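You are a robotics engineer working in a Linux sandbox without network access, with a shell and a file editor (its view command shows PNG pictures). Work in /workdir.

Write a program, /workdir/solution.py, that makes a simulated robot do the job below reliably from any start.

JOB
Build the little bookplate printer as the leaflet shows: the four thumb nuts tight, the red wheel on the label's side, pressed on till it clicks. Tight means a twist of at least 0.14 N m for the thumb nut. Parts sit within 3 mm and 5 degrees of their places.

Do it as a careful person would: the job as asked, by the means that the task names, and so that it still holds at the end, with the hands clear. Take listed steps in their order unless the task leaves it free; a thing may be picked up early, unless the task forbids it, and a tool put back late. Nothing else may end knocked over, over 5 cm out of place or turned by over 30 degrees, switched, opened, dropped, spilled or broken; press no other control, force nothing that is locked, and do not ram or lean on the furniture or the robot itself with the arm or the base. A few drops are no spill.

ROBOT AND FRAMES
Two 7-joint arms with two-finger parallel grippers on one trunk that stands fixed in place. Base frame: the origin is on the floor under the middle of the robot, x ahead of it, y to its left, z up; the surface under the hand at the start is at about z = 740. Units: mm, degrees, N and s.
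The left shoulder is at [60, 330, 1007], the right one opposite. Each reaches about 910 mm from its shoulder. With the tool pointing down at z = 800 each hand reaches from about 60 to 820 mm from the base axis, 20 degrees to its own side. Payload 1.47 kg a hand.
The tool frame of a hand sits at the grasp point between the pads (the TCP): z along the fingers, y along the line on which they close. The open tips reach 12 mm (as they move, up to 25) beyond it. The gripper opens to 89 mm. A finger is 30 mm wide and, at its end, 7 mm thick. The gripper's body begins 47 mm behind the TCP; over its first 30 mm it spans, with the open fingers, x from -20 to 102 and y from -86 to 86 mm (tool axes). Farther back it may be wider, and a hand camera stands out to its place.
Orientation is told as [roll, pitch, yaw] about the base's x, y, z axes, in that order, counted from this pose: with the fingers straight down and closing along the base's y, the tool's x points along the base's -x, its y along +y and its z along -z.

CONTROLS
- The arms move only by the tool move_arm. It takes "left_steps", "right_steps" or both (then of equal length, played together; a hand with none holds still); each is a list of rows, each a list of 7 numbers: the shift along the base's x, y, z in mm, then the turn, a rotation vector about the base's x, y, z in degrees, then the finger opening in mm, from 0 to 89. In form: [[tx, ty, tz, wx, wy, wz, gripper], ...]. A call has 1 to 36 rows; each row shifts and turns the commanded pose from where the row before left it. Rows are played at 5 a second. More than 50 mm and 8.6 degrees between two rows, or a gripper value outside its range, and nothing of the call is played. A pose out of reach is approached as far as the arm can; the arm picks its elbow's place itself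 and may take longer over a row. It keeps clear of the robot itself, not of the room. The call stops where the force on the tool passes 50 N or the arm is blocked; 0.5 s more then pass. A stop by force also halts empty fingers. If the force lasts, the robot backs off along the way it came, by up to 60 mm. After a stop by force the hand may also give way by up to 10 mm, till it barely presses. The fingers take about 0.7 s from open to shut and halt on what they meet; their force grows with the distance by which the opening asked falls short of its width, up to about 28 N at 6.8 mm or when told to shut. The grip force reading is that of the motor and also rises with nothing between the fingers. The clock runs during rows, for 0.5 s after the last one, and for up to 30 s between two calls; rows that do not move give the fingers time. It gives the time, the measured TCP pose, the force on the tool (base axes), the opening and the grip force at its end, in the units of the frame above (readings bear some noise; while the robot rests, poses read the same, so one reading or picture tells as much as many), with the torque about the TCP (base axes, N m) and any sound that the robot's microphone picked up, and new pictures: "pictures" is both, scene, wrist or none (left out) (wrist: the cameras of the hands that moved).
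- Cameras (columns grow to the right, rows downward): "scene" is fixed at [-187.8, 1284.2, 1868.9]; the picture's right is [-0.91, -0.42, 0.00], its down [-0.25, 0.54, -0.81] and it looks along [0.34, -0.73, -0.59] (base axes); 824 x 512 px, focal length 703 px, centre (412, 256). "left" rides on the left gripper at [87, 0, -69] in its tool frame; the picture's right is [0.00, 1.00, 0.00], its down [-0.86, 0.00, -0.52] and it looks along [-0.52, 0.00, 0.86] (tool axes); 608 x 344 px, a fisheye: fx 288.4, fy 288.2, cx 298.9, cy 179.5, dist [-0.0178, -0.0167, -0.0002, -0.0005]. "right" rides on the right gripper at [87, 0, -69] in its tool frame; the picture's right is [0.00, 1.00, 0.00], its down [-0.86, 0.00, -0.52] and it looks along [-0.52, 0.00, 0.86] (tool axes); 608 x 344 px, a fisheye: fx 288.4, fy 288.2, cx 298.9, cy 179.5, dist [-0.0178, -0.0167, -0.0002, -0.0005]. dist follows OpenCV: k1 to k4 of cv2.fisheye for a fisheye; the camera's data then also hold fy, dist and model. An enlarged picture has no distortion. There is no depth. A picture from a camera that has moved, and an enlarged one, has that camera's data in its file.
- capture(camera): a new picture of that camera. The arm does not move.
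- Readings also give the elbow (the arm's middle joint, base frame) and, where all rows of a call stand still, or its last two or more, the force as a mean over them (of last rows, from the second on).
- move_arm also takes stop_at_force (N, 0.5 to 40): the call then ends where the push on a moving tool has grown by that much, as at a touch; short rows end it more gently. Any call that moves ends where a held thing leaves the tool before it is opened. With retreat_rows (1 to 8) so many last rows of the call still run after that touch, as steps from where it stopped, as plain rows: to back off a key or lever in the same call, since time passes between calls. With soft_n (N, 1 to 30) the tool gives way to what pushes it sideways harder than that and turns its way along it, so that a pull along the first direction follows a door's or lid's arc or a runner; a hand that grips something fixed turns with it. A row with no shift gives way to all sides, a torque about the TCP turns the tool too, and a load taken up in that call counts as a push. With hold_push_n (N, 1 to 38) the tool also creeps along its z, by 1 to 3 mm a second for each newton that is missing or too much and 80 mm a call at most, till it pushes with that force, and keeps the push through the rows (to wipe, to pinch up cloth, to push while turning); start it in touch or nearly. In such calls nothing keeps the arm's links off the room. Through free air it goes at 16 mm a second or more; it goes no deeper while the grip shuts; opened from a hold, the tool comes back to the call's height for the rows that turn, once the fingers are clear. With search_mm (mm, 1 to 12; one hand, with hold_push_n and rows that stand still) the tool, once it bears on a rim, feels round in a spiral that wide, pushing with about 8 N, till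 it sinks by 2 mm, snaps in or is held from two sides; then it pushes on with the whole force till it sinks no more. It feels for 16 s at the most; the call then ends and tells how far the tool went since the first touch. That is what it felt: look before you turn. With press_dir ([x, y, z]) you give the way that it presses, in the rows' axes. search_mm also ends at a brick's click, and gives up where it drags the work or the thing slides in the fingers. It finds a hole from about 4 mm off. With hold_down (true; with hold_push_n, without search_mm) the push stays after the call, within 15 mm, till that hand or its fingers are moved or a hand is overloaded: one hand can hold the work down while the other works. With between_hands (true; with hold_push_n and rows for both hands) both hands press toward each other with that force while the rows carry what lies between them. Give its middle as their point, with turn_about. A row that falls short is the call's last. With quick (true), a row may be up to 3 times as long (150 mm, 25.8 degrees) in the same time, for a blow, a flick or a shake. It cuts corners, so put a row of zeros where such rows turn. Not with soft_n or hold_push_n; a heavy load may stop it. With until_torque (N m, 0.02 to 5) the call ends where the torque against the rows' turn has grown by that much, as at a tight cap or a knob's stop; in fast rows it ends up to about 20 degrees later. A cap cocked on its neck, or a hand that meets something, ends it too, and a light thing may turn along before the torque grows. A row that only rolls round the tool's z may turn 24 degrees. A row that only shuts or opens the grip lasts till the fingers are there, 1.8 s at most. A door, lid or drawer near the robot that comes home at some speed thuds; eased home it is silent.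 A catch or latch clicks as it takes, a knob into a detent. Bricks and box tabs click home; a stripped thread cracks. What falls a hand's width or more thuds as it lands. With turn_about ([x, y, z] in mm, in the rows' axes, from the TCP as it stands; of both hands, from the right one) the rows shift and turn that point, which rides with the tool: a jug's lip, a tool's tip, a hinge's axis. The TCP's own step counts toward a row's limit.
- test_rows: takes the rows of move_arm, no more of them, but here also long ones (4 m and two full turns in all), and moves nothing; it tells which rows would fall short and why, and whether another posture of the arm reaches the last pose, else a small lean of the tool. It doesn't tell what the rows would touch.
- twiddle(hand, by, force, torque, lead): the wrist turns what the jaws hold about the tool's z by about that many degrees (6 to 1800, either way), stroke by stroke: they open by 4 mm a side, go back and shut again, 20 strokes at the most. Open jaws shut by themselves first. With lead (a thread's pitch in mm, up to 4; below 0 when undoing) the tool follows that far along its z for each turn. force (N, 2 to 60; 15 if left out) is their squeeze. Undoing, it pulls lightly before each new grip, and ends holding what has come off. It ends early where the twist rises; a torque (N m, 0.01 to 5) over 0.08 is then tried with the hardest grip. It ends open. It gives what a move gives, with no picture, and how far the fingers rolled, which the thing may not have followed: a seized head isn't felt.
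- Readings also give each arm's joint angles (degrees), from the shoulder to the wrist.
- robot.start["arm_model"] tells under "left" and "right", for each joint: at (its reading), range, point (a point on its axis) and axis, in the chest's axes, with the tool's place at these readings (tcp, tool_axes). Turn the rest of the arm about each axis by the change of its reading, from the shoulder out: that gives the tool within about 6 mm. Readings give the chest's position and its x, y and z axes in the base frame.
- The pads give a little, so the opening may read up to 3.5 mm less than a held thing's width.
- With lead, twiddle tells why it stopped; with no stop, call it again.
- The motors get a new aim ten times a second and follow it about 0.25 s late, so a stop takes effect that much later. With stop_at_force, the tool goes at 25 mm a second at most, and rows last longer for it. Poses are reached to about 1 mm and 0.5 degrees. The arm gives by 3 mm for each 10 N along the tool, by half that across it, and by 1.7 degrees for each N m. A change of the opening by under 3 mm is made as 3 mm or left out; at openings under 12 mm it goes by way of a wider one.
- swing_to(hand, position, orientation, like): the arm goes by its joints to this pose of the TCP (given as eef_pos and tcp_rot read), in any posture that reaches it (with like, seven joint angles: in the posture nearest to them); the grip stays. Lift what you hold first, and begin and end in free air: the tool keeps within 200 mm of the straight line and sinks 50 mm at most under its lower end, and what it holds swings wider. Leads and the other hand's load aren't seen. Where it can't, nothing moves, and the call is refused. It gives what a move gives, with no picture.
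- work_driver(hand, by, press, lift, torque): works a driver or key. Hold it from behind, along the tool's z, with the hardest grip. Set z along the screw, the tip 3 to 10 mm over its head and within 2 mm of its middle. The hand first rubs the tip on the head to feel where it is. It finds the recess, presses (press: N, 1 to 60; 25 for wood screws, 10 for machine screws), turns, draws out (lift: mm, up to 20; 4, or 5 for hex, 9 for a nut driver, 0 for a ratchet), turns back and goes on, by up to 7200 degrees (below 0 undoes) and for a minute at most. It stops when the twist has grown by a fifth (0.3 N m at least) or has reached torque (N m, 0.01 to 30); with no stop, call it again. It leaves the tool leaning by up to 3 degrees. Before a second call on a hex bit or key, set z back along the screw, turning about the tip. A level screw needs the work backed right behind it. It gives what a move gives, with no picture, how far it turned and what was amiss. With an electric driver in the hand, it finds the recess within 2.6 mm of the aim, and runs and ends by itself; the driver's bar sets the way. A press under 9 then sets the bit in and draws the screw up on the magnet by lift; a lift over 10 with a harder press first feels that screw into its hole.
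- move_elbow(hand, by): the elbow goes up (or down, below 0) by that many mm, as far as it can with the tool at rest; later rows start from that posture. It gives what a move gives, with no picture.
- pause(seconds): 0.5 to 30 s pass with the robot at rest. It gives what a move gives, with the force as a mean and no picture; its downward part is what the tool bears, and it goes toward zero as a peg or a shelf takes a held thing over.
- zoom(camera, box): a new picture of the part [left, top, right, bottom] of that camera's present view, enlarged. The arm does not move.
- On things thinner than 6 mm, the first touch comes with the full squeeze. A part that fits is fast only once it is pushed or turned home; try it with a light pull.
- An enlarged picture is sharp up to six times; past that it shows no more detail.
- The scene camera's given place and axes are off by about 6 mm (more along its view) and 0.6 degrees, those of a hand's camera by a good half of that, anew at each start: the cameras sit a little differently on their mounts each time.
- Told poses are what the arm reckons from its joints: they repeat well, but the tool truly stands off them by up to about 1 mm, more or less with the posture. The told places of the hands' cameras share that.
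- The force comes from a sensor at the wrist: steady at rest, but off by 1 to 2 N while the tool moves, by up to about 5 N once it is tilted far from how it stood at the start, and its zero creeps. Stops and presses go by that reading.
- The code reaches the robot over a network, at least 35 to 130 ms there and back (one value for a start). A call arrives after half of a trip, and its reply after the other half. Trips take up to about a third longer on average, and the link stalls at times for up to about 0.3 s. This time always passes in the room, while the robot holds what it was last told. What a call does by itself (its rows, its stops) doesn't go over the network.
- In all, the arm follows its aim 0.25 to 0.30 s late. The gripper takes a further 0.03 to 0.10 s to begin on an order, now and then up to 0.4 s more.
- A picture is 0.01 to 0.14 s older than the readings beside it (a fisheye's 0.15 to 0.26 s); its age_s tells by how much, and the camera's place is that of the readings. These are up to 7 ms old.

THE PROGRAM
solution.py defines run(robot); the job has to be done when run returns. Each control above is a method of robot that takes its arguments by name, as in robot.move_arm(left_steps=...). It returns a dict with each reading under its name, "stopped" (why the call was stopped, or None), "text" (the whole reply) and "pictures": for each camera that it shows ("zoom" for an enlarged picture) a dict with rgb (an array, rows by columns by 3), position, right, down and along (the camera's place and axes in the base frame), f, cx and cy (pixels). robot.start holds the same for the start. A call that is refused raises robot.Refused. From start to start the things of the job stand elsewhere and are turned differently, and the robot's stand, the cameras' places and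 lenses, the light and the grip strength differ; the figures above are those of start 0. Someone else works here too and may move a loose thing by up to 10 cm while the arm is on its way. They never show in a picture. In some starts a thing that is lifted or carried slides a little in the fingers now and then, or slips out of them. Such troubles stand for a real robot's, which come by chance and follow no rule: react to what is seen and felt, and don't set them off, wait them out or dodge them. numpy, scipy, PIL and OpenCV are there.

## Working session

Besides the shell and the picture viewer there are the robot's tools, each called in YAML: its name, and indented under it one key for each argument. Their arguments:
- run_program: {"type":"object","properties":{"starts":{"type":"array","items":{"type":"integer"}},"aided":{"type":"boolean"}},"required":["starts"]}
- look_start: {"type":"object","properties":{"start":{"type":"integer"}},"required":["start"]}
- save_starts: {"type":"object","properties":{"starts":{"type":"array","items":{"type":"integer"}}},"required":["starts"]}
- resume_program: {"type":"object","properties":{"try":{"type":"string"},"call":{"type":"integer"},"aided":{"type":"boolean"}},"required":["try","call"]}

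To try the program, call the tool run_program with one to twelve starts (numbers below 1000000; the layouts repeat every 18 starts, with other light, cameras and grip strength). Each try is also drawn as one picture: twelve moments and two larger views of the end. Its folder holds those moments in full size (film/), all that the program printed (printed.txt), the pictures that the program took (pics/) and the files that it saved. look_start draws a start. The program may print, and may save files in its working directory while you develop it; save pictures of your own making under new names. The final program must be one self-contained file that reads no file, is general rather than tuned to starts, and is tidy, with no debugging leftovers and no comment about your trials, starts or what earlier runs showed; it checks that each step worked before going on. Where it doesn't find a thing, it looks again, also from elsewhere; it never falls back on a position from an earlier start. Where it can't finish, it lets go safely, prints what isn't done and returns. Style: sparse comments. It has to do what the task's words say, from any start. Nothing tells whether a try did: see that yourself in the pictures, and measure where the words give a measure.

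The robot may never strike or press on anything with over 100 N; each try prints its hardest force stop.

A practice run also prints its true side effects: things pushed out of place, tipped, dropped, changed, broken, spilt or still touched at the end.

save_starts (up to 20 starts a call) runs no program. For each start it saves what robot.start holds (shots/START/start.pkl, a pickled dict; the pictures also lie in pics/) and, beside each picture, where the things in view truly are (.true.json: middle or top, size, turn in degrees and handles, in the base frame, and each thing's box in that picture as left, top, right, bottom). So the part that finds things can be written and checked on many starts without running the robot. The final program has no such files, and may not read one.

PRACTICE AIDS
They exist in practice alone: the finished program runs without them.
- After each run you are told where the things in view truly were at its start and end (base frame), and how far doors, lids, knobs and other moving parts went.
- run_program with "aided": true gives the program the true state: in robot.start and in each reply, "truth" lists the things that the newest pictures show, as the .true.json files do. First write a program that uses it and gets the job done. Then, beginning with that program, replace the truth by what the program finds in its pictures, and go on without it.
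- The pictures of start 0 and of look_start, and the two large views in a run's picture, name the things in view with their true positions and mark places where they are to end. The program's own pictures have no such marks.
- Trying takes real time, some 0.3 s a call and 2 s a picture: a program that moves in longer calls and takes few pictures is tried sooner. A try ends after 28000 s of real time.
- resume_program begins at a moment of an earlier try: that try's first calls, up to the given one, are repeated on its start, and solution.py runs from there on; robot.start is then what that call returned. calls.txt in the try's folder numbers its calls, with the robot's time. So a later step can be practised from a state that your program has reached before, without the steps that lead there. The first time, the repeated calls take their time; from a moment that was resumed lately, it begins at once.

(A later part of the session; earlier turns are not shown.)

View /workdir/tmp/a.png

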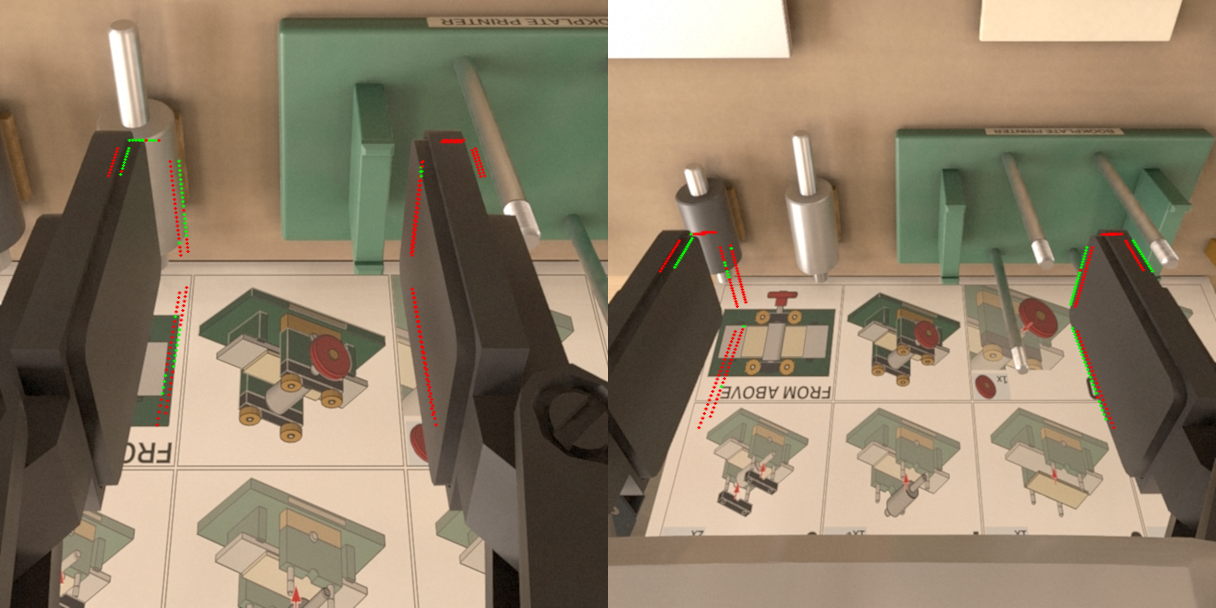

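```bash
cd /workdir && ls && cat mk.sh && wc -l src/*.py && cat src/a_head.py src/b_vision.py
```

```text
__pycache__
dev_common.py
dev_log.py
dev_tools.py
mk.sh
pics
runs
shots
solution.py
src
start0
tmp
#!/bin/bash
# mk.sh exp_file : experiment build;  mk.sh : final build;  mk.sh dev : final build with logging
cd /workdir
if [ -z "$1" ]; then cat src/*.py > solution.py
elif [ "$1" = dev ]; then cat src/*.py dev_log.py > solution.py
else cat src/*.py dev_log.py "$1" > solution.py; fi
python3 -m py_compile solution.py && wc -l solution.py
   57 src/a_head.py
  181 src/b_vision.py
  121 src/c_models.py
  169 src/d_arm.py
  528 total
"""Builds the little bookplate printer. Units: mm, degrees, N; poses are 4 x 4 matrices in the base frame."""
import itertools
import math

import cv2
import numpy as np
from scipy.spatial.transform import Rotation

X, Y, Z = np.eye(3)
DOWN = np.diag([-1.0, 1.0, -1.0])


def turn(axis, degrees):
    return Rotation.from_rotvec(np.radians(degrees) * np.asarray(axis, float)).as_matrix()


def rotvec(R):
    return np.degrees(Rotation.from_matrix(R).as_rotvec())


def pose(p=(0, 0, 0), R=np.eye(3)):
    T = np.eye(4)
    T[:3, :3], T[:3, 3] = R, p
    return T


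def inv(T):
    return pose(-T[:3, :3].T @ T[:3, 3], T[:3, :3].T)


def apply(T, points):
    return np.asarray(points, float) @ T[:3, :3].T + T[:3, 3]


def shifted(T, d):
    return pose(T[:3, 3] + d, T[:3, :3])


def unit(v):
    return v / (np.linalg.norm(v, axis=-1, keepdims=True) + 1e-12)


def heading(v):
    return math.degrees(math.atan2(v[1], v[0]))


def angle(a, b):
    return math.degrees(math.acos(np.clip(unit(a) @ unit(b), -1, 1)))


def wrap(degrees):
    return (degrees + 180) % 360 - 180


def hand_pose(p, yaw, pitch=0.0):
    """Fingers down, the camera behind them seen along yaw; a pitch below 0 points the fingers ahead."""
    return pose(p, turn(Z, yaw) @ turn(Y, pitch) @ DOWN)


# ---------------------------------------------------------------- edge models and their fitting

TONES = np.array([[1 / 3, 1.2, 0], [1 / 3, -1.2, 0.7], [1 / 3, 0, -0.7]], np.float32)


class Shape:
    """Sampled edges (point, tangent, two face normals, tag), round sides, and the boxes that it fills."""

    def __init__(self):
        self.rows = np.zeros((0, 13))
        self.sides = []
        self.boxes = []

    def add(self, p, t, n1, n2, tag=0):
        cols = [np.broadcast_to(np.asarray(v, float), p.shape) for v in (p, t, n1, n2)]
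        self.rows = np.vstack([self.rows, np.hstack(cols + [np.full((len(p), 1), tag)])])

    def line(self, a, b, n1, n2, step=2.0, tag=0):
        a, b = np.asarray(a, float), np.asarray(b, float)
        n = max(2, int(np.linalg.norm(b - a) / step))
        self.add(a + np.outer((np.arange(n) + 0.5) / n, b - a), unit(b - a), n1, n2, tag)

    def ring(self, centre, radius, face, n=24, solid=False, arc=(0, 360), u=None, tag=0):
        face = np.asarray(face, float)
        u = unit(np.cross(face, X if abs(face[0]) < 0.9 else Y)) if u is None else u
        a = np.radians(arc[0] + (arc[1] - arc[0]) * (np.arange(n) + 0.5) / n)
        out = np.outer(np.cos(a), u) + np.outer(np.sin(a), np.cross(face, u))
        self.add(centre + radius * out, np.cross(face, out), face, out if solid else face, tag)

    def side(self, a, b, radius, step=2.0, tag=0):
        self.sides.append((np.asarray(a, float), np.asarray(b, float), radius, step, tag))

    def block(self, centre, size, step=2.0, margin=1.0, keep=lambda p: np.ones(len(p), bool)):
        centre, half = np.asarray(centre, float), np.asarray(size, float) / 2
        first = len(self.rows)
        for k in range(3):
            along, u, v = np.roll(np.eye(3), -k, 0)
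            for su, sv in itertools.product((-1, 1), repeat=2):
                mid, reach = centre + (su * u + sv * v) * half, along * (half - margin)
                self.line(mid - reach, mid + reach, su * u, sv * v, step)
        new = self.rows[first:]
        self.rows = np.vstack([self.rows[:first], new[keep(new[:, :3])]])
        self.boxes.append((pose(centre), half))

    def seen_from(self, eye):
        """Points, tangents and tags of the edges that face the eye."""
        look = unit(eye - self.rows[:, :3])
        facing = np.maximum((look * self.rows[:, 6:9]).sum(1), (look * self.rows[:, 9:12]).sum(1))
        rows = [self.rows[facing > 0.1][:, [0, 1, 2, 3, 4, 5, 12]]]
        for a, b, radius, step, tag in self.sides:
            axis, n = unit(b - a), max(2, int(np.linalg.norm(b - a) / step))
            out = eye - a - axis * ((eye - a) @ axis)
            c = radius / max(np.linalg.norm(out), 1e-6)
            if c < 0.8:
                for s in (-1, 1):
                    p = a + radius * (c * unit(out) + s * math.sqrt(1 - c * c) * np.cross(axis, unit(out)))
                    p = p + np.outer((np.arange(n) + 0.5) / n, b - a)
                    rows.append(np.hstack([p, np.tile(np.append(axis, tag), (n, 1))]))
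        rows = np.vstack(rows)
        return rows[:, :3], rows[:, 3:6], rows[:, 6]

    def placed(self, T):
        return [(T @ B, half) for B, half in self.boxes]


def hidden(points, eye, boxes, grow=0.0):
    """Which points lie behind one of the boxes."""
    out = np.zeros(len(points), bool)
    for B, half in boxes:
        p, e = (points - B[:3, 3]) @ B[:3, :3], (eye - B[:3, 3]) @ B[:3, :3]
        d = e - p
        d[np.abs(d) < 1e-9] = 1e-9
        t0, t1 = (-half - grow - p) / d, (half + grow - p) / d
        enter, leave = np.minimum(t0, t1).max(1), np.maximum(t0, t1).min(1)
        out |= (enter < leave) & (leave > 0) & (enter < 1)
    return out


class View:
    """An enlarged picture with its camera's pose and the boxes that stand in its way."""

    def __init__(self, picture, camera, blockers=()):
        self.rgb = np.ascontiguousarray(picture["rgb"])
        self.f, self.mid = picture["f"], np.array([picture["cx"], picture["cy"]]) - 0.5
        self.R, self.eye = camera[:3, :3], camera[:3, 3]
        self.blockers = list(blockers)
        self.smooth = cv2.GaussianBlur(self.rgb.astype(np.float32), (0, 0), 0.7) + 10

    def project(self, points):
        c = (points - self.eye) @ self.R
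        return self.f * c[..., :2] / np.maximum(c[..., 2:], 1.0) + self.mid

    def rays(self, uv):
        q = (np.asarray(uv, float) - self.mid) / self.f
        return np.concatenate([q, np.ones(q.shape[:-1] + (1,))], -1) @ self.R.T

    def on_plane(self, uv, z):
        d = self.rays(uv)
        return self.eye + d * ((z - self.eye[2]) / np.minimum(d[..., 2:], -1e-3))

    def inside(self, uv, margin=3):
        h, w = self.rgb.shape[:2]
        return (uv >= margin).all(-1) & (uv[..., 0] < w - margin) & (uv[..., 1] < h - margin)

    def sample(self, image, uv):
        flat = uv.reshape(len(uv), -1, 2).astype(np.float32)
        out = cv2.remap(image, flat[..., 0], flat[..., 1], cv2.INTER_LINEAR, borderMode=cv2.BORDER_REPLICATE)
        return out.reshape(uv.shape[:-1] + image.shape[2:])

    def edges(self, shape, T, blockers=()):
        """Visible edge points in the room, their pixels, normals in the picture and tags."""
        p, t, tags = shape.seen_from(apply(inv(T), self.eye))
        p, t = apply(T, p), t @ T[:3, :3].T
        uv = self.project(p)
        ok = self.inside(uv) & ~hidden(p, self.eye, self.blockers, 0.5)
        ok &= ~hidden(p, self.eye, shape.placed(T) + list(blockers), -0.8)
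        p, t, uv = p[ok], t[ok], uv[ok]
        along = unit(self.project(p + 0.1 * t) - uv)
        return p, uv, along[:, ::-1] * [-1, 1], tags[ok]

    def search(self, uv, normal, reach):
        """Offset along the normal and strength of the best edge near each pixel."""
        steps = np.arange(-math.ceil(reach) - 2, math.ceil(reach) + 3.0)
        along = normal[:, ::-1] * [-1, 1]
        grid = uv[:, None] + steps[:, None] * normal[:, None]
        profile = sum(self.sample(self.smooth, grid + k * along[:, None]) for k in (-2, -1, 0, 1, 2))
        profile = (profile / profile.mean(1, keepdims=True)) @ TONES
        slope = np.linalg.norm(profile[:, 2:] - profile[:, :-2], axis=2) / 2
        a, b, c = slope[:, :-2], slope[:, 1:-1], slope[:, 2:]
        at = steps[2:-2]
        merit = np.sqrt(np.minimum(b, 0.25)) * np.exp(-0.5 * (at / reach) ** 2) * ((b >= a) & (b > c))
        k, i = merit.argmax(1), np.arange(len(uv))
        a, b, c = a[i, k], b[i, k], c[i, k]
        offset = at[k] + np.clip(0.5 * (c - a) / np.maximum(2 * b - a - c, 1e-6), -0.5, 0.5)
        return offset, np.where(merit[i, k] > 0, b, 0.0)


def trust(strength):
    return np.clip((strength - 0.012) / 0.03, 0, 1)


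def fit(pairs, T0, sigma, reaches=(8, 5, 3, 2, 2), blockers=(), start=None):
    """Fits a pose to the edges in (view, shape) pairs. sigma: how far it may shift along and turn about its own axes."""
    T = (T0 if start is None else start).copy()
    prior = np.diag(1 / np.maximum(np.asarray(sigma, float), 1e-3) ** 2)
    for reach in reaches:
        J, r, w = [], [], []
        for view, shape in pairs:
            p, uv, normal, _ = view.edges(shape, T, blockers)
            if len(p):
                offset, strength = view.search(uv, normal, reach)
                pull = np.stack([((view.project(p + 0.01 * a) - uv) * normal).sum(1) * 100 for a in T[:3, :3].T], 1)
                J.append(np.hstack([pull, np.radians(np.cross(apply(inv(T), p), pull))]))
                r.append(offset)
                w.append(trust(strength))
        if not J:
            break
        J, r, w = np.vstack(J), np.concatenate(r), np.concatenate(w)
        D = inv(T0) @ T
        gone, step = np.append(D[:3, 3], rotvec(D[:3, :3])), np.zeros(6)
        for scale in (reach, 0.5 * reach, 0.35 * reach, 0.35 * reach):
            k = 0.3 * w / (1 + ((r - J @ step) / scale) ** 2) ** 2
            step = np.linalg.solve(J.T @ (k[:, None] * J) + prior, J.T @ (k * r) - prior @ gone)
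        T = T @ pose(step[:3], turn(step[3:], 1))
    return T


def support(pairs, T, tag=None, blockers=(), tolerance=1.5):
    """The share of the visible model edges that the pictures show, and how many samples were in view."""
    hits = [np.zeros(0)]
    for view, shape in pairs:
        _, uv, normal, tags = view.edges(shape, T, blockers)
        if tag is not None:
            uv, normal = uv[tags == tag], normal[tags == tag]
        if len(uv):
            offset, strength = view.search(uv, normal, tolerance + 1)
            hits.append(trust(strength) * (np.abs(offset) < tolerance))
    hits = np.concatenate(hits)
    return (float(hits.mean()) if len(hits) else 0.0), len(hits)
```

```bash
cd /workdir && cat src/c_models.py src/d_arm.py dev_log.py dev_tools.py
```

```text
# ---------------------------------------------------------------- the gripper and the parts

HOLE, NOTCH, COLLAR = 1, 2, 3
RODS = [(a, b) for b in (43, -43) for a in (-30, 30)]
ROD_TOP, DECK = 112.0, 12.0


def tip(gap):
    """How far the finger tips reach beyond the TCP."""
    return float(np.interp(gap, [0, 16, 26, 32, 40, 50, 58, 70, 89], [24.3, 25.2, 25.1, 24.7, 24.0, 22.7, 21.0, 18.4, 12.2]))


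def finger_shape(gap):
    shape, end = Shape(), tip(gap) - 0.003 * gap
    for s in (-1, 1):
        y = s * 0.505 * gap
        shape.line([15.7, y + s * 7.1, end - 4], [15.7, y + s * 7.1, end - (14 if gap > 60 else 11)], X, X, 0.7)
        shape.line([14.7, y + s * 2.7, end - 1], [14.7, y + s * 6.3, end - 1], X, X, 0.5)
        shape.line([11, y, end - 1.15], [-11, y, end - 1.15], X, X, 1)
        shape.line([-15, y, end - 5], [-15, y, end - 30], X, X, 1)
    return shape


def span(low, high):
    low, high = np.asarray(low, float), np.asarray(high, float)
    return pose((low + high) / 2), np.abs(high - low) / 2


def gripper_boxes(gap, camera=True):
    end, y = tip(gap), gap / 2
    boxes = [span((-23, -50, -70), (23, 50, -45)), span((-34, -47, -140), (34, 47, -70))]
    for s in (-1, 1):
        boxes += [span((-16, s * y, end - 42), (16, s * (y + 7.2), end)),
                  span((-9, s * y, end - 42), (9, s * (y + 13), end - 10)),
                  span((-13, s * (y + 3), end - 60), (13, s * (y + 24), end - 36)),
                  span((-10, s * (y + 20), end - 76), (10, s * (50 + 0.84 * y), end - 50))]
    if camera:
        boxes += [span((-54, -17, -122), (-30, 17, -78)), span((-48, -48, -260), (48, 48, -140)),
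                  span((34, -12, -128), (80, 12, -86)), (pose((96, 0, -80), turn(Y, -31)), np.array([14, 17, 13.0]))]
    return boxes


def bar_shape(height, notches):
    shape, half = Shape(), height / 2
    shape.block((0, 0, 0), (84, 16, height), 1.5,
                keep=lambda p: (abs(p[:, 0]) > 7.4) | ~np.isin(np.sign(p[:, 2]), notches))
    for s, a in itertools.product((-1, 1), repeat=2):
        shape.ring((a * 30.1, 0, s * half), 4.8, s * Z, 20, tag=HOLE)
        if s in notches:
            shape.line((a * 6.6, -7, s * half), (a * 6.6, 7, s * half), s * Z, s * Z, 1.5, NOTCH)
            shape.ring((0, a * 8, s * half), 6.5, a * Y, 12, arc=(-75, 75), u=-s * Z, tag=NOTCH)
    return shape


def nut_shape():
    """The origin is the middle of the head; the collar is below it."""
    shape = Shape()
    for s in (-1, 1):
        shape.ring((0, 0, s * 4.5), 12.8, s * Z, 36, solid=True)
    shape.side((0, 0, -4), (0, 0, 4), 12.8, 1.2)
    shape.ring((0, 0, 4.5), 4.3, Z, 24, tag=HOLE)
    shape.ring((0, 0, -8.5), 4.3, -Z, 24, tag=HOLE)
    shape.ring((0, 0, -8.5), 8.0, -Z, 30, solid=True, tag=COLLAR)
    shape.side((0, 0, -8.2), (0, 0, -4.8), 8.0, 1.0, COLLAR)
    shape.boxes = [(pose(R=turn(Z, a)), np.array([12.5, 5.2, 4.5])) for a in (0, 45, 90, 135)]
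    return shape


def roller_shape(reach):
    """The axis is x; the stub at +x ends at reach."""
    shape = Shape()
    for s, end in ((-1, 53), (1, reach)):
        shape.ring((s * 32.8, 0, 0), 15.8, s * X, 36, solid=True)
        shape.ring((s * (end - 0.3), 0, 0), 5.4, s * X, 16, solid=True)
        shape.side((s * 35, 0, 0), (s * (end - 2), 0, 0), 5.9, 1.5)
    shape.side((-31, 0, 0), (31, 0, 0), 16)
    shape.boxes = [(pose(R=turn(X, a)), np.array([33, 14.7, 6.1])) for a in (0, 45, 90, 135)]
    shape.boxes.append(span((-53, -4.5, -4.5), (reach, 4.5, 4.5)))
    return shape


def slab_shape(size):
    shape = Shape()
    shape.block((0, 0, 0), size, 2.5, 2.0)
    return shape


def wheel_shape():
    """The origin is the middle of the rim; the hub is below it."""
    shape = Shape()
    shape.ring((0, 0, -20.5), 11, -Z, 30, solid=True)
    shape.side((0, 0, -20), (0, 0, -8), 11, 1.5)
    for s in (-1, 1):
        shape.ring((0, 0, s * 3.5), 29, s * Z, 60, solid=True)
        shape.ring((0, 0, s * 6.5), 26, s * Z, 48)
    shape.ring((0, 0, 7.3), 7.5, Z, 20, solid=True, tag=COLLAR)
    shape.boxes = [(pose(R=turn(Z, a)), np.array([26.5, 11, 6])) for a in (0, 45, 90, 135)]
    shape.boxes.append(span((-8, -8, -20.5), (8, 8, 0)))
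    return shape


def base_shape():
    """The origin is under its middle; x runs along it and the label faces -y."""
    shape = Shape()
    shape.block((0, 0, 6.3), (209.5, 115.6, 12.6), 3, 4)
    for s in (-1, 1):
        shape.block((s * 68.2, 0, 32), (11.5, 67.7, 39.5), 3, 4)
    for a, b in RODS:
        shape.side((a, b, 16), (a, b, 109), 3.95, 2)
        shape.ring((a, b, ROD_TOP), 3, Z, 12, tag=HOLE)
        shape.boxes.append(span((a - 3.4, b - 3.4, DECK), (a + 3.4, b + 3.4, ROD_TOP)))
    return shape


SHAPES = {"base": base_shape(), "bearing": bar_shape(22, [1]), "block": bar_shape(46, [-1, 1]),
          "cap": bar_shape(16, [-1]), "nut": nut_shape(), "short roller": roller_shape(53),
          "long roller": roller_shape(78), "plate": slab_shape((190, 56, 8)), "felt": slab_shape((110, 52, 5)),
          "wheel": wheel_shape()}
BARS = {"bearing": 22.0, "block": 46.0, "cap": 16.0}


# ---------------------------------------------------------------- arms

class Trouble(Exception):
    """A step did not work as planned."""


def split_yaw(R):
    """R as a turn about the vertical after the smallest tilt."""
    q = Rotation.from_matrix(R @ DOWN).as_quat()
    yaw = math.degrees(2 * math.atan2(q[2], q[3]))
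    return yaw, rotvec(turn(Z, -yaw) @ R @ DOWN)


class Arm:
    def __init__(self, robot, name):
        self.robot, self.name, self.side = robot, name, 1 if name == "left" else -1
        self.read(robot.start)
        self.opening = 89.0
        model = robot.start["arm_model"][name]
        chest = pose(robot.start["chest position"], np.array(robot.start["chest axes"]).T)
        self.points, self.axes = apply(chest, model["point"]), unit(np.array(model["axis"]) @ chest[:3, :3].T)
        self.zero, self.limits = np.array(model["at"]), np.array(model["range"])
        self.tool = chest @ pose(model["tcp"], Rotation.from_matrix(np.array(model["tool_axes"]).T).as_matrix())
        self.shoulder = self.points[0]
        self.lens = robot.start["pictures"][name]
        self.told = inv(self.T) @ camera_pose(self.lens)
        self.camera = self.told

    def read(self, reply):
        n = self.name
        self.T = pose(reply[n + "_eef_pos"], Rotation.from_euler("xyz", reply[n + "_tcp_rot"], degrees=True).as_matrix() @ DOWN)
        self.force, self.moment = np.array(reply[n + "_force"]), np.array(reply[n + "_moment"])
        self.gap, self.joints = reply[n + "_finger_gap"], np.array(reply[n + "_joint angles"])
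        self.reply = reply
        return reply

    @property
    def at(self):
        return self.T[:3, 3].copy()

    def chain(self, q):
        """The tool's pose and each joint's point and axis at these angles."""
        M, points, axes = np.eye(4), [], []
        for p, a, change in zip(self.points, self.axes, q - self.zero):
            points.append(apply(M, p))
            axes.append(M[:3, :3] @ a)
            R = cv2.Rodrigues(a * math.radians(change))[0]
            M = M @ pose(p - R @ p, R)
        return M @ self.tool, np.array(points), np.array(axes)

    def wound(self, T):
        """The yaw of a pose counted from the shoulder's direction, the way that the last joint winds: 0 to 360."""
        wrist = T[:3, 3] - 200 * T[:3, 2] - self.shoulder
        return (self.side * (split_yaw(T[:3, :3])[0] - heading(wrist))) % 360

    def solve(self, T):
        """Joint angles with the elbow up that reach T with some room to spare, or None."""
        wrist = T[:3, 3] - 200 * T[:3, 2] - self.shoulder
        q = np.array([10 - self.side * heading(wrist), 15, -15, 100, 0, 65, self.wound(T) - 180])
        for _ in range(40):
            M, points, axes = self.chain(q)
            error = np.append(T[:3, 3] - M[:3, 3], 5 * rotvec(T[:3, :3] @ M[:3, :3].T))
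            if np.abs(error).max() < 0.5:
                inside = (q > self.limits[:, 0] + 12) & (q < self.limits[:, 1] - 12)
                return q if inside.all() and q[3] > 30 else None
            J = np.vstack([np.radians(np.cross(axes, M[:3, 3] - points)).T, 5 * axes.T])
            step = J.T @ np.linalg.solve(J @ J.T + 0.02 * np.eye(6), error)
            q = q + step * min(1, 20 / np.abs(step).max())
        return None

    def play(self, rows, **options):
        """Plays rows, in several calls if need be; tells whether they were stopped."""
        for first in range(0, len(rows), 36):
            part = [[float(v) for v in row] for row in rows[first:first + 36]]
            reply = self.read(self.robot.move_arm(**{self.name + "_steps": part}, pictures="none", **options))
            self.opening = part[-1][6]
            if reply["stopped"]:
                return True
        return False

    def rows_along(self, goals, gap, pace):
        rows, T, wound = [], self.T, self.wound(self.T)
        wound += 360 * round((self.joints[6] + 180 - wound) / 360)
        for goal in goals:
            (yaw0, tilt0), (yaw1, tilt1) = split_yaw(T[:3, :3]), split_yaw(goal[:3, :3])
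            sweep = wrap(yaw1 - yaw0)
            if abs(sweep) > 12:
                sweep += 360 * round((self.side * (self.wound(goal) - wound) - sweep) / 360)
            d = goal[:3, 3] - T[:3, 3]
            n = max(1, math.ceil(max(np.linalg.norm(d) / pace, math.hypot(sweep, np.linalg.norm(tilt1 - tilt0)) / 7.5)))
            before = T[:3, :3]
            for k in range(1, n + 1):
                R = turn(Z, yaw0 + sweep * k / n) @ turn(tilt0 + (tilt1 - tilt0) * k / n, 1) @ DOWN
                rows.append([*(d / n), *rotvec(R @ before.T), gap])
                before = R
            T, wound = goal, self.wound(goal)
        return rows

    def go(self, *goals, gap=None, pace=40.0, settle=0, **options):
        gap = self.opening if gap is None else gap
        return self.play(self.rows_along(goals, gap, pace) + [[0] * 6 + [gap]] * settle, **options)

    def shift(self, d, pace=40.0, gap=None, settle=0, **options):
        gap, n = self.opening if gap is None else gap, max(1, math.ceil(np.linalg.norm(d) / pace))
        return self.play([[*(np.asarray(d) / n), 0, 0, 0, gap]] * n + [[0] * 6 + [gap]] * settle, **options)

    def trim(self, goal, tolerance=0.35):
        """Takes out what the last move left over."""
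        for _ in range(3):
            d, w = goal[:3, 3] - self.at, rotvec(goal[:3, :3] @ self.T[:3, :3].T)
            if np.linalg.norm(d) < tolerance and np.linalg.norm(w) < tolerance:
                break
            self.go(goal, settle=1)

    def grip(self, gap):
        self.play([[0] * 6 + [gap]] * 2)

    def rest(self, seconds=0.5):
        self.read(self.robot.pause(seconds=seconds))

    def boxes(self, T=None, gap=None, camera=True):
        T = self.T if T is None else T
        return [(T @ B, half) for B, half in gripper_boxes(self.gap if gap is None else gap, camera)]

    def pixels(self, points):
        """Where points of the room lie in the fisheye picture."""
        c = apply(inv(self.T @ self.camera), points)
        r = np.hypot(c[..., 0], c[..., 1]) + 1e-9
        t = np.arctan2(r, c[..., 2])
        t = t * (1 + sum(k * np.minimum(t, 1.3) ** (2 * i + 2) for i, k in enumerate(self.lens["dist"])))
        return c[..., :2] * (t / r)[..., None] * [self.lens["f"], self.lens["fy"]] + [self.lens["cx"], self.lens["cy"]]

    def zoom(self, points):
        """An enlarged picture that takes in these points."""
        height, width = self.lens["rgb"].shape[:2]
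        uv = self.pixels(np.asarray(points, float))
        low = np.clip(uv.min(0) - 6, 0, [width - 60, height - 60])
        high = np.clip(uv.max(0) + 6, low + 60, [width, height])
        return self.robot.zoom(camera=self.name, box=[int(v) for v in (*low, *high)])["pictures"]["zoom"]

    def view(self, points):
        return View(self.zoom(points), self.T @ self.camera, self.boxes(camera=False))

    def calibrate(self):
        """Finds the camera's place on the hand from pictures of the fingers."""
        pairs = []
        for gap in (40, 89):
            self.grip(gap)
            self.rest()
            shape = finger_shape(self.gap)
            frame = [(x, s * (gap / 2 + 16), z) for x, z in ((22, 32), (-15, -20)) for s in (-1, 1)]
            pairs.append((View(self.zoom(apply(self.T, frame)), self.told), shape))
        starts = [pose(k * self.told[:3, 2]) for k in (-8, -4, 0, 4, 8)]
        fits = [fit(pairs, np.eye(4), (4, 4, 5, 0.25, 0.25, 0.25), (24, 16, 12, 8, 5, 3, 2), start=s) for s in starts]
        T = max(fits, key=lambda T: support(pairs, T)[0])
        self.camera = inv(T) @ self.told
        return support(pairs, T)[0] > 0.8


def camera_pose(picture):
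    axes = np.stack([picture["right"], picture["down"], picture["along"]], 1)
    return pose(picture["position"], Rotation.from_matrix(axes).as_matrix())


def corners(boxes, grow=0.0):
    signs = np.array(list(itertools.product((-1, 1), repeat=3)))
    return np.vstack([apply(B, signs * (half + grow)) for B, half in boxes])


# ---- development logging
import pickle as _pickle, os as _os
np.set_printoptions(precision=2, suppress=True, linewidth=170)
_LOG = open("log.txt", "w", buffering=1)
_N = [0]
def log(*a):
    print(*a, file=_LOG)
def truth_of(robot, name):
    tr = robot.start["truth"]; things = tr["things"] if isinstance(tr, dict) else tr
    return [t for t in things if t["name"] == name]
_view = Arm.view
def _logged_view(self, points):
    z = self.zoom(points); _N[0] += 1
    v = View(z, self.T @ self.camera, self.boxes(camera=False)); v.number = _N[0]
    _os.makedirs("v", exist_ok=True)
    cv2.imwrite("v/%03d.png" % _N[0], z["rgb"][:, :, ::-1])
    _pickle.dump(dict(f=z["f"], cx=z["cx"], cy=z["cy"], T=self.T, camera=self.camera, gap=self.gap, hand=self.name), open("v/%03d.pkl" % _N[0], "wb"))
    log("  view", _N[0], self.name, self.at, round(self.gap, 1))
    return v
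Arm.view = _logged_view
_read = Arm.read
def _logged_read(self, reply):
    r = _read(self, reply)
    extra = [l for l in reply["text"].split("\n") if not l.startswith(("left", "right", "chest", "clock"))]
    y, t = split_yaw(self.T[:3, :3])
    log("   ", reply["clock"], self.name[0], self.at, "yaw %.1f" % y, t[:2], "F", self.force, "M", self.moment, "gap", self.gap, "q", self.joints.round().astype(int), reply["stopped"] or "", " | ".join(extra))
    return r
Arm.read = _logged_read
import pickle, glob, json, sys, os
def load_src(*names):
    g = {}
    for f in sorted(glob.glob('/workdir/src/*.py')):
        if not names or os.path.basename(f)[0] in names:
            exec(compile(open(f).read(), f, 'exec'), g)
    return g
import numpy as np, cv2
from scipy.spatial.transform import Rotation as Rot
def load_shot(path):
    z, st, hand = pickle.load(open(path,'rb'))
    T = np.eye(4); T[:3,:3] = Rot.from_euler('xyz', st[hand+'_tcp_rot'], degrees=True).as_matrix()@np.diag([-1,1,-1.]); T[:3,3]=st[hand+'_eef_pos']
    C = np.eye(4); C[:3,:3] = Rot.from_matrix(np.stack([z['right'],z['down'],z['along']],1)).as_matrix(); C[:3,3]=z['position']
    return z, T, C, st[hand+'_finger_gap']
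def draw(view, items, gamma=0.7, scale=1):
    im = np.clip(255*(view.rgb[:,:,::-1]/255.)**gamma,0,255).astype(np.uint8).copy()
    if scale!=1: im=cv2.resize(im,None,fx=scale,fy=scale,interpolation=cv2.INTER_CUBIC)
    for shape,T in items:
        p,uv,n,tags = view.edges(shape,T)
        if not len(p): continue
        o,s = view.search(uv,n,2.5)
        for q,oo,ss in zip(uv,o,s):
            q=(q+0.5)*scale-0.5
            cv2.circle(im,(int(q[0]*16),int(q[1]*16)),14,(0,255,0) if abs(oo)<1.5 and ss>0.027 else (0,0,255),-1,cv2.LINE_AA,4)
    return im
def load_view(G, run, n):
    d = pickle.load(open(f'/workdir/runs/{run}/v/{n:03d}.pkl','rb'))
    d['rgb'] = cv2.imread(f'/workdir/runs/{run}/v/{n:03d}.png')[:,:,::-1]
    v = G['View'](d, d['T']@d['camera'], [(d['T']@B,h) for B,h in G['gripper_boxes'](d['gap'],False)])
    v.T = d['T']; v.gap = d['gap']
    return v
```

View /workdir/start0/pics/000_scene.png

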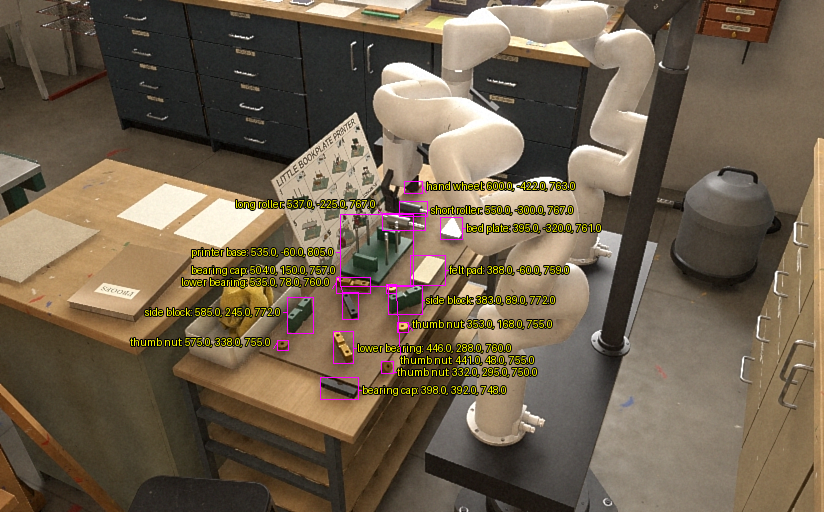

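```bash
cd /workdir && ls runs shots tmp && python3 -c "
import json
d=json.load(open('shots/0/pics/000_scene.true.json'))
print(type(d)); 
th=d['things'] if isinstance(d,dict) else d
for t in th: print(t)
print([k for k in d] if isinstance(d,dict) else '')
" && cat tmp/exp1.py
```

```text
runs:
002_start0
003_start0
004_start0
004_start2
004_start9
005_start14
006_start0
007_start0
007_start3
007_start4
008_start1

shots:
0
1
10
11
12
13
14
15
16
17
2
3
4
5
6
7
8
9

tmp:
a.png
b.png
c3.py
c4.py
cal.pkl
cal1.py
cal2.py
env.py
exp1.py
geo.py
grid.py
leaf0.png
leaf1.png
m_a.png
m_b.png
m_c.png
mont.py
<class 'dict'>
{'name': 'printer base', 'centre': [535.0, -60.0, 805.0], 'size': [210.0, 116.0, 112.0], 'yaw': -90.0, 'tilt': 0, 'foot_top_z': [749.0, 861.0], 'box': [340, 214, 413, 286]}
{'name': 'lower bearing', 'centre': [535.0, 78.0, 760.0], 'size': [84.0, 16.0, 22.0], 'yaw': -171.0, 'tilt': 0, 'foot_top_z': [749.0, 771.0], 'box': [336, 277, 370, 293]}
{'name': 'lower bearing', 'centre': [446.0, 288.0, 760.0], 'size': [84.0, 16.0, 22.0], 'yaw': -40.0, 'tilt': 0, 'foot_top_z': [749.0, 771.0], 'box': [333, 331, 353, 363]}
{'name': 'side block', 'centre': [585.0, 245.0, 772.0], 'size': [84.0, 16.0, 46.0], 'yaw': -90.0, 'tilt': 0, 'foot_top_z': [749.0, 795.0], 'box': [287, 297, 313, 333]}
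{'name': 'side block', 'centre': [383.0, 89.0, 772.0], 'size': [84.0, 16.0, 46.0], 'yaw': 55.0, 'tilt': 0, 'foot_top_z': [749.0, 795.0], 'box': [388, 285, 422, 314]}
{'name': 'bearing cap', 'centre': [398.0, 392.0, 748.0], 'size': [84.0, 16.0, 16.0], 'yaw': -1.0, 'tilt': 90, 'foot_top_z': [740.0, 756.0], 'box': [320, 377, 358, 399]}
{'name': 'bearing cap', 'centre': [504.0, 150.0, 757.0], 'size': [84.0, 16.0, 16.0], 'yaw': -45.0, 'tilt': 0, 'foot_top_z': [749.0, 765.0], 'box': [342, 292, 358, 319]}
{'name': 'short roller', 'centre': [550.0, -300.0, 767.0], 'size': [32.0, 32.0, 106.0], 'yaw': -90.0, 'tilt': 90, 'foot_top_z': [751.0, 783.0], 'box': [399, 201, 427, 216]}
{'name': 'long roller', 'centre': [537.0, -225.0, 767.0], 'size': [32.0, 32.0, 131.0], 'yaw': -90.0, 'tilt': 90, 'foot_top_z': [751.0, 783.0], 'box': [382, 213, 425, 230]}
{'name': 'bed plate', 'centre': [395.0, -320.0, 761.0], 'size': [190.0, 56.0, 8.0], 'yaw': -90.0, 'tilt': 0, 'foot_top_z': [757.0, 765.0], 'box': [440, 217, 462, 239]}
{'name': 'felt pad', 'centre': [388.0, -60.0, 759.0], 'size': [110.0, 52.0, 5.0], 'yaw': -90.0, 'tilt': 0, 'foot_top_z': [757.0, 762.0], 'box': [410, 255, 445, 285]}
{'name': 'thumb nut', 'centre': [441.0, 48.0, 755.0], 'size': [26.0, 26.0, 13.0], 'yaw': -90.0, 'tilt': 0, 'foot_top_z': [749.0, 762.0], 'box': [386, 284, 396, 293]}
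{'name': 'thumb nut', 'centre': [353.0, 168.0, 755.0], 'size': [26.0, 26.0, 13.0], 'yaw': -169.0, 'tilt': 0, 'foot_top_z': [749.0, 762.0], 'box': [397, 322, 408, 332]}
{'name': 'thumb nut', 'centre': [332.0, 295.0, 750.0], 'size': [26.0, 26.0, 13.0], 'yaw': -38.0, 'tilt': 44, 'foot_top_z': [734.0, 767.0], 'box': [381, 361, 393, 373]}
{'name': 'thumb nut', 'centre': [575.0, 338.0, 755.0], 'size': [26.0, 26.0, 13.0], 'yaw': 65.0, 'tilt': 0, 'foot_top_z': [749.0, 762.0], 'box': [277, 340, 288, 350]}
{'name': 'hand wheel', 'centre': [600.0, -422.0, 763.0], 'size': [58.0, 58.0, 28.0], 'yaw': 67.0, 'tilt': 0, 'foot_top_z': [749.0, 777.0], 'box': [404, 181, 422, 193]}
['time_s', 'things']

def run(robot):
    L, R = Arm(robot, "left"), Arm(robot, "right")
    b = truth_of(robot, "printer base")[0]
    B = pose([*b["centre"][:2], 749], turn(Z, b["yaw"]))
    L.go(hand_pose([330, 450, 1050], 50))
    def look(tag):
        nonlocal B
        R.go(shifted(R.T, [0, 0, max(0, 930 - R.at[2])]), hand_pose(B[:3, 3] + [-30, 0, 180], 0), gap=89, settle=2)
        v = R.view(corners(SHAPES["base"].placed(B), 10))
        B = fit([(v, SHAPES["base"])], B, (15, 15, 0.5, 0.1, 0.1, 8), (30, 30, 20, 20, 12, 8, 5, 3, 2))
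        print(tag, B[:3, 3], heading(B[:3, 0]), support([(v, SHAPES["base"])], B))
    R.go(hand_pose(B[:3, 3] + [-120, -100, 200], 0))
    print(R.calibrate(), R.camera[:3, 3])
    look("start")
    def take():
        G = hand_pose(apply(B, [68, 0, 24 + 25]), heading(B[:3, 0]) + 90)
        R.go(shifted(G, [0, 0, 120]), gap=26); R.go(G, pace=20); R.grip(0); R.rest()
        log("took")
    take()
    for k in range(5):
        R.shift([0, 0, 2], settle=3)
    R.shift([0, 0, -10], settle=3)
    log("drag")
    for k in range(4):
        R.shift([-8, 0, 0], pace=4)
    R.grip(26); R.shift([0, 0, 120])
    look("dragged 32")
    take()
    log("turn")
    for k in range(3):
        R.play([[0, 0, 0, 0, 0, 2, 0]] * 2, turn_about=[0, 68, 0])
    R.grip(26); R.shift([0, 0, 120])
    look("turned 12")
    log("rods")
    G = hand_pose(apply(B, [0, -43, 112 - 35 + 20]), heading(B[:3, 0]) + 90)
    R.go(shifted(G, [0, 0, 60]), gap=80); R.go(G, pace=20); R.grip(0); R.rest()
    for k in range(6):
        R.shift([0, 0, 4], settle=3)
    R.view(corners(SHAPES["base"].placed(B), 10))
    R.shift([0, 0, -24], pace=4, stop_at_force=15)
    R.grip(80); R.shift([0, 0, 60])
    look("after rods")
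```

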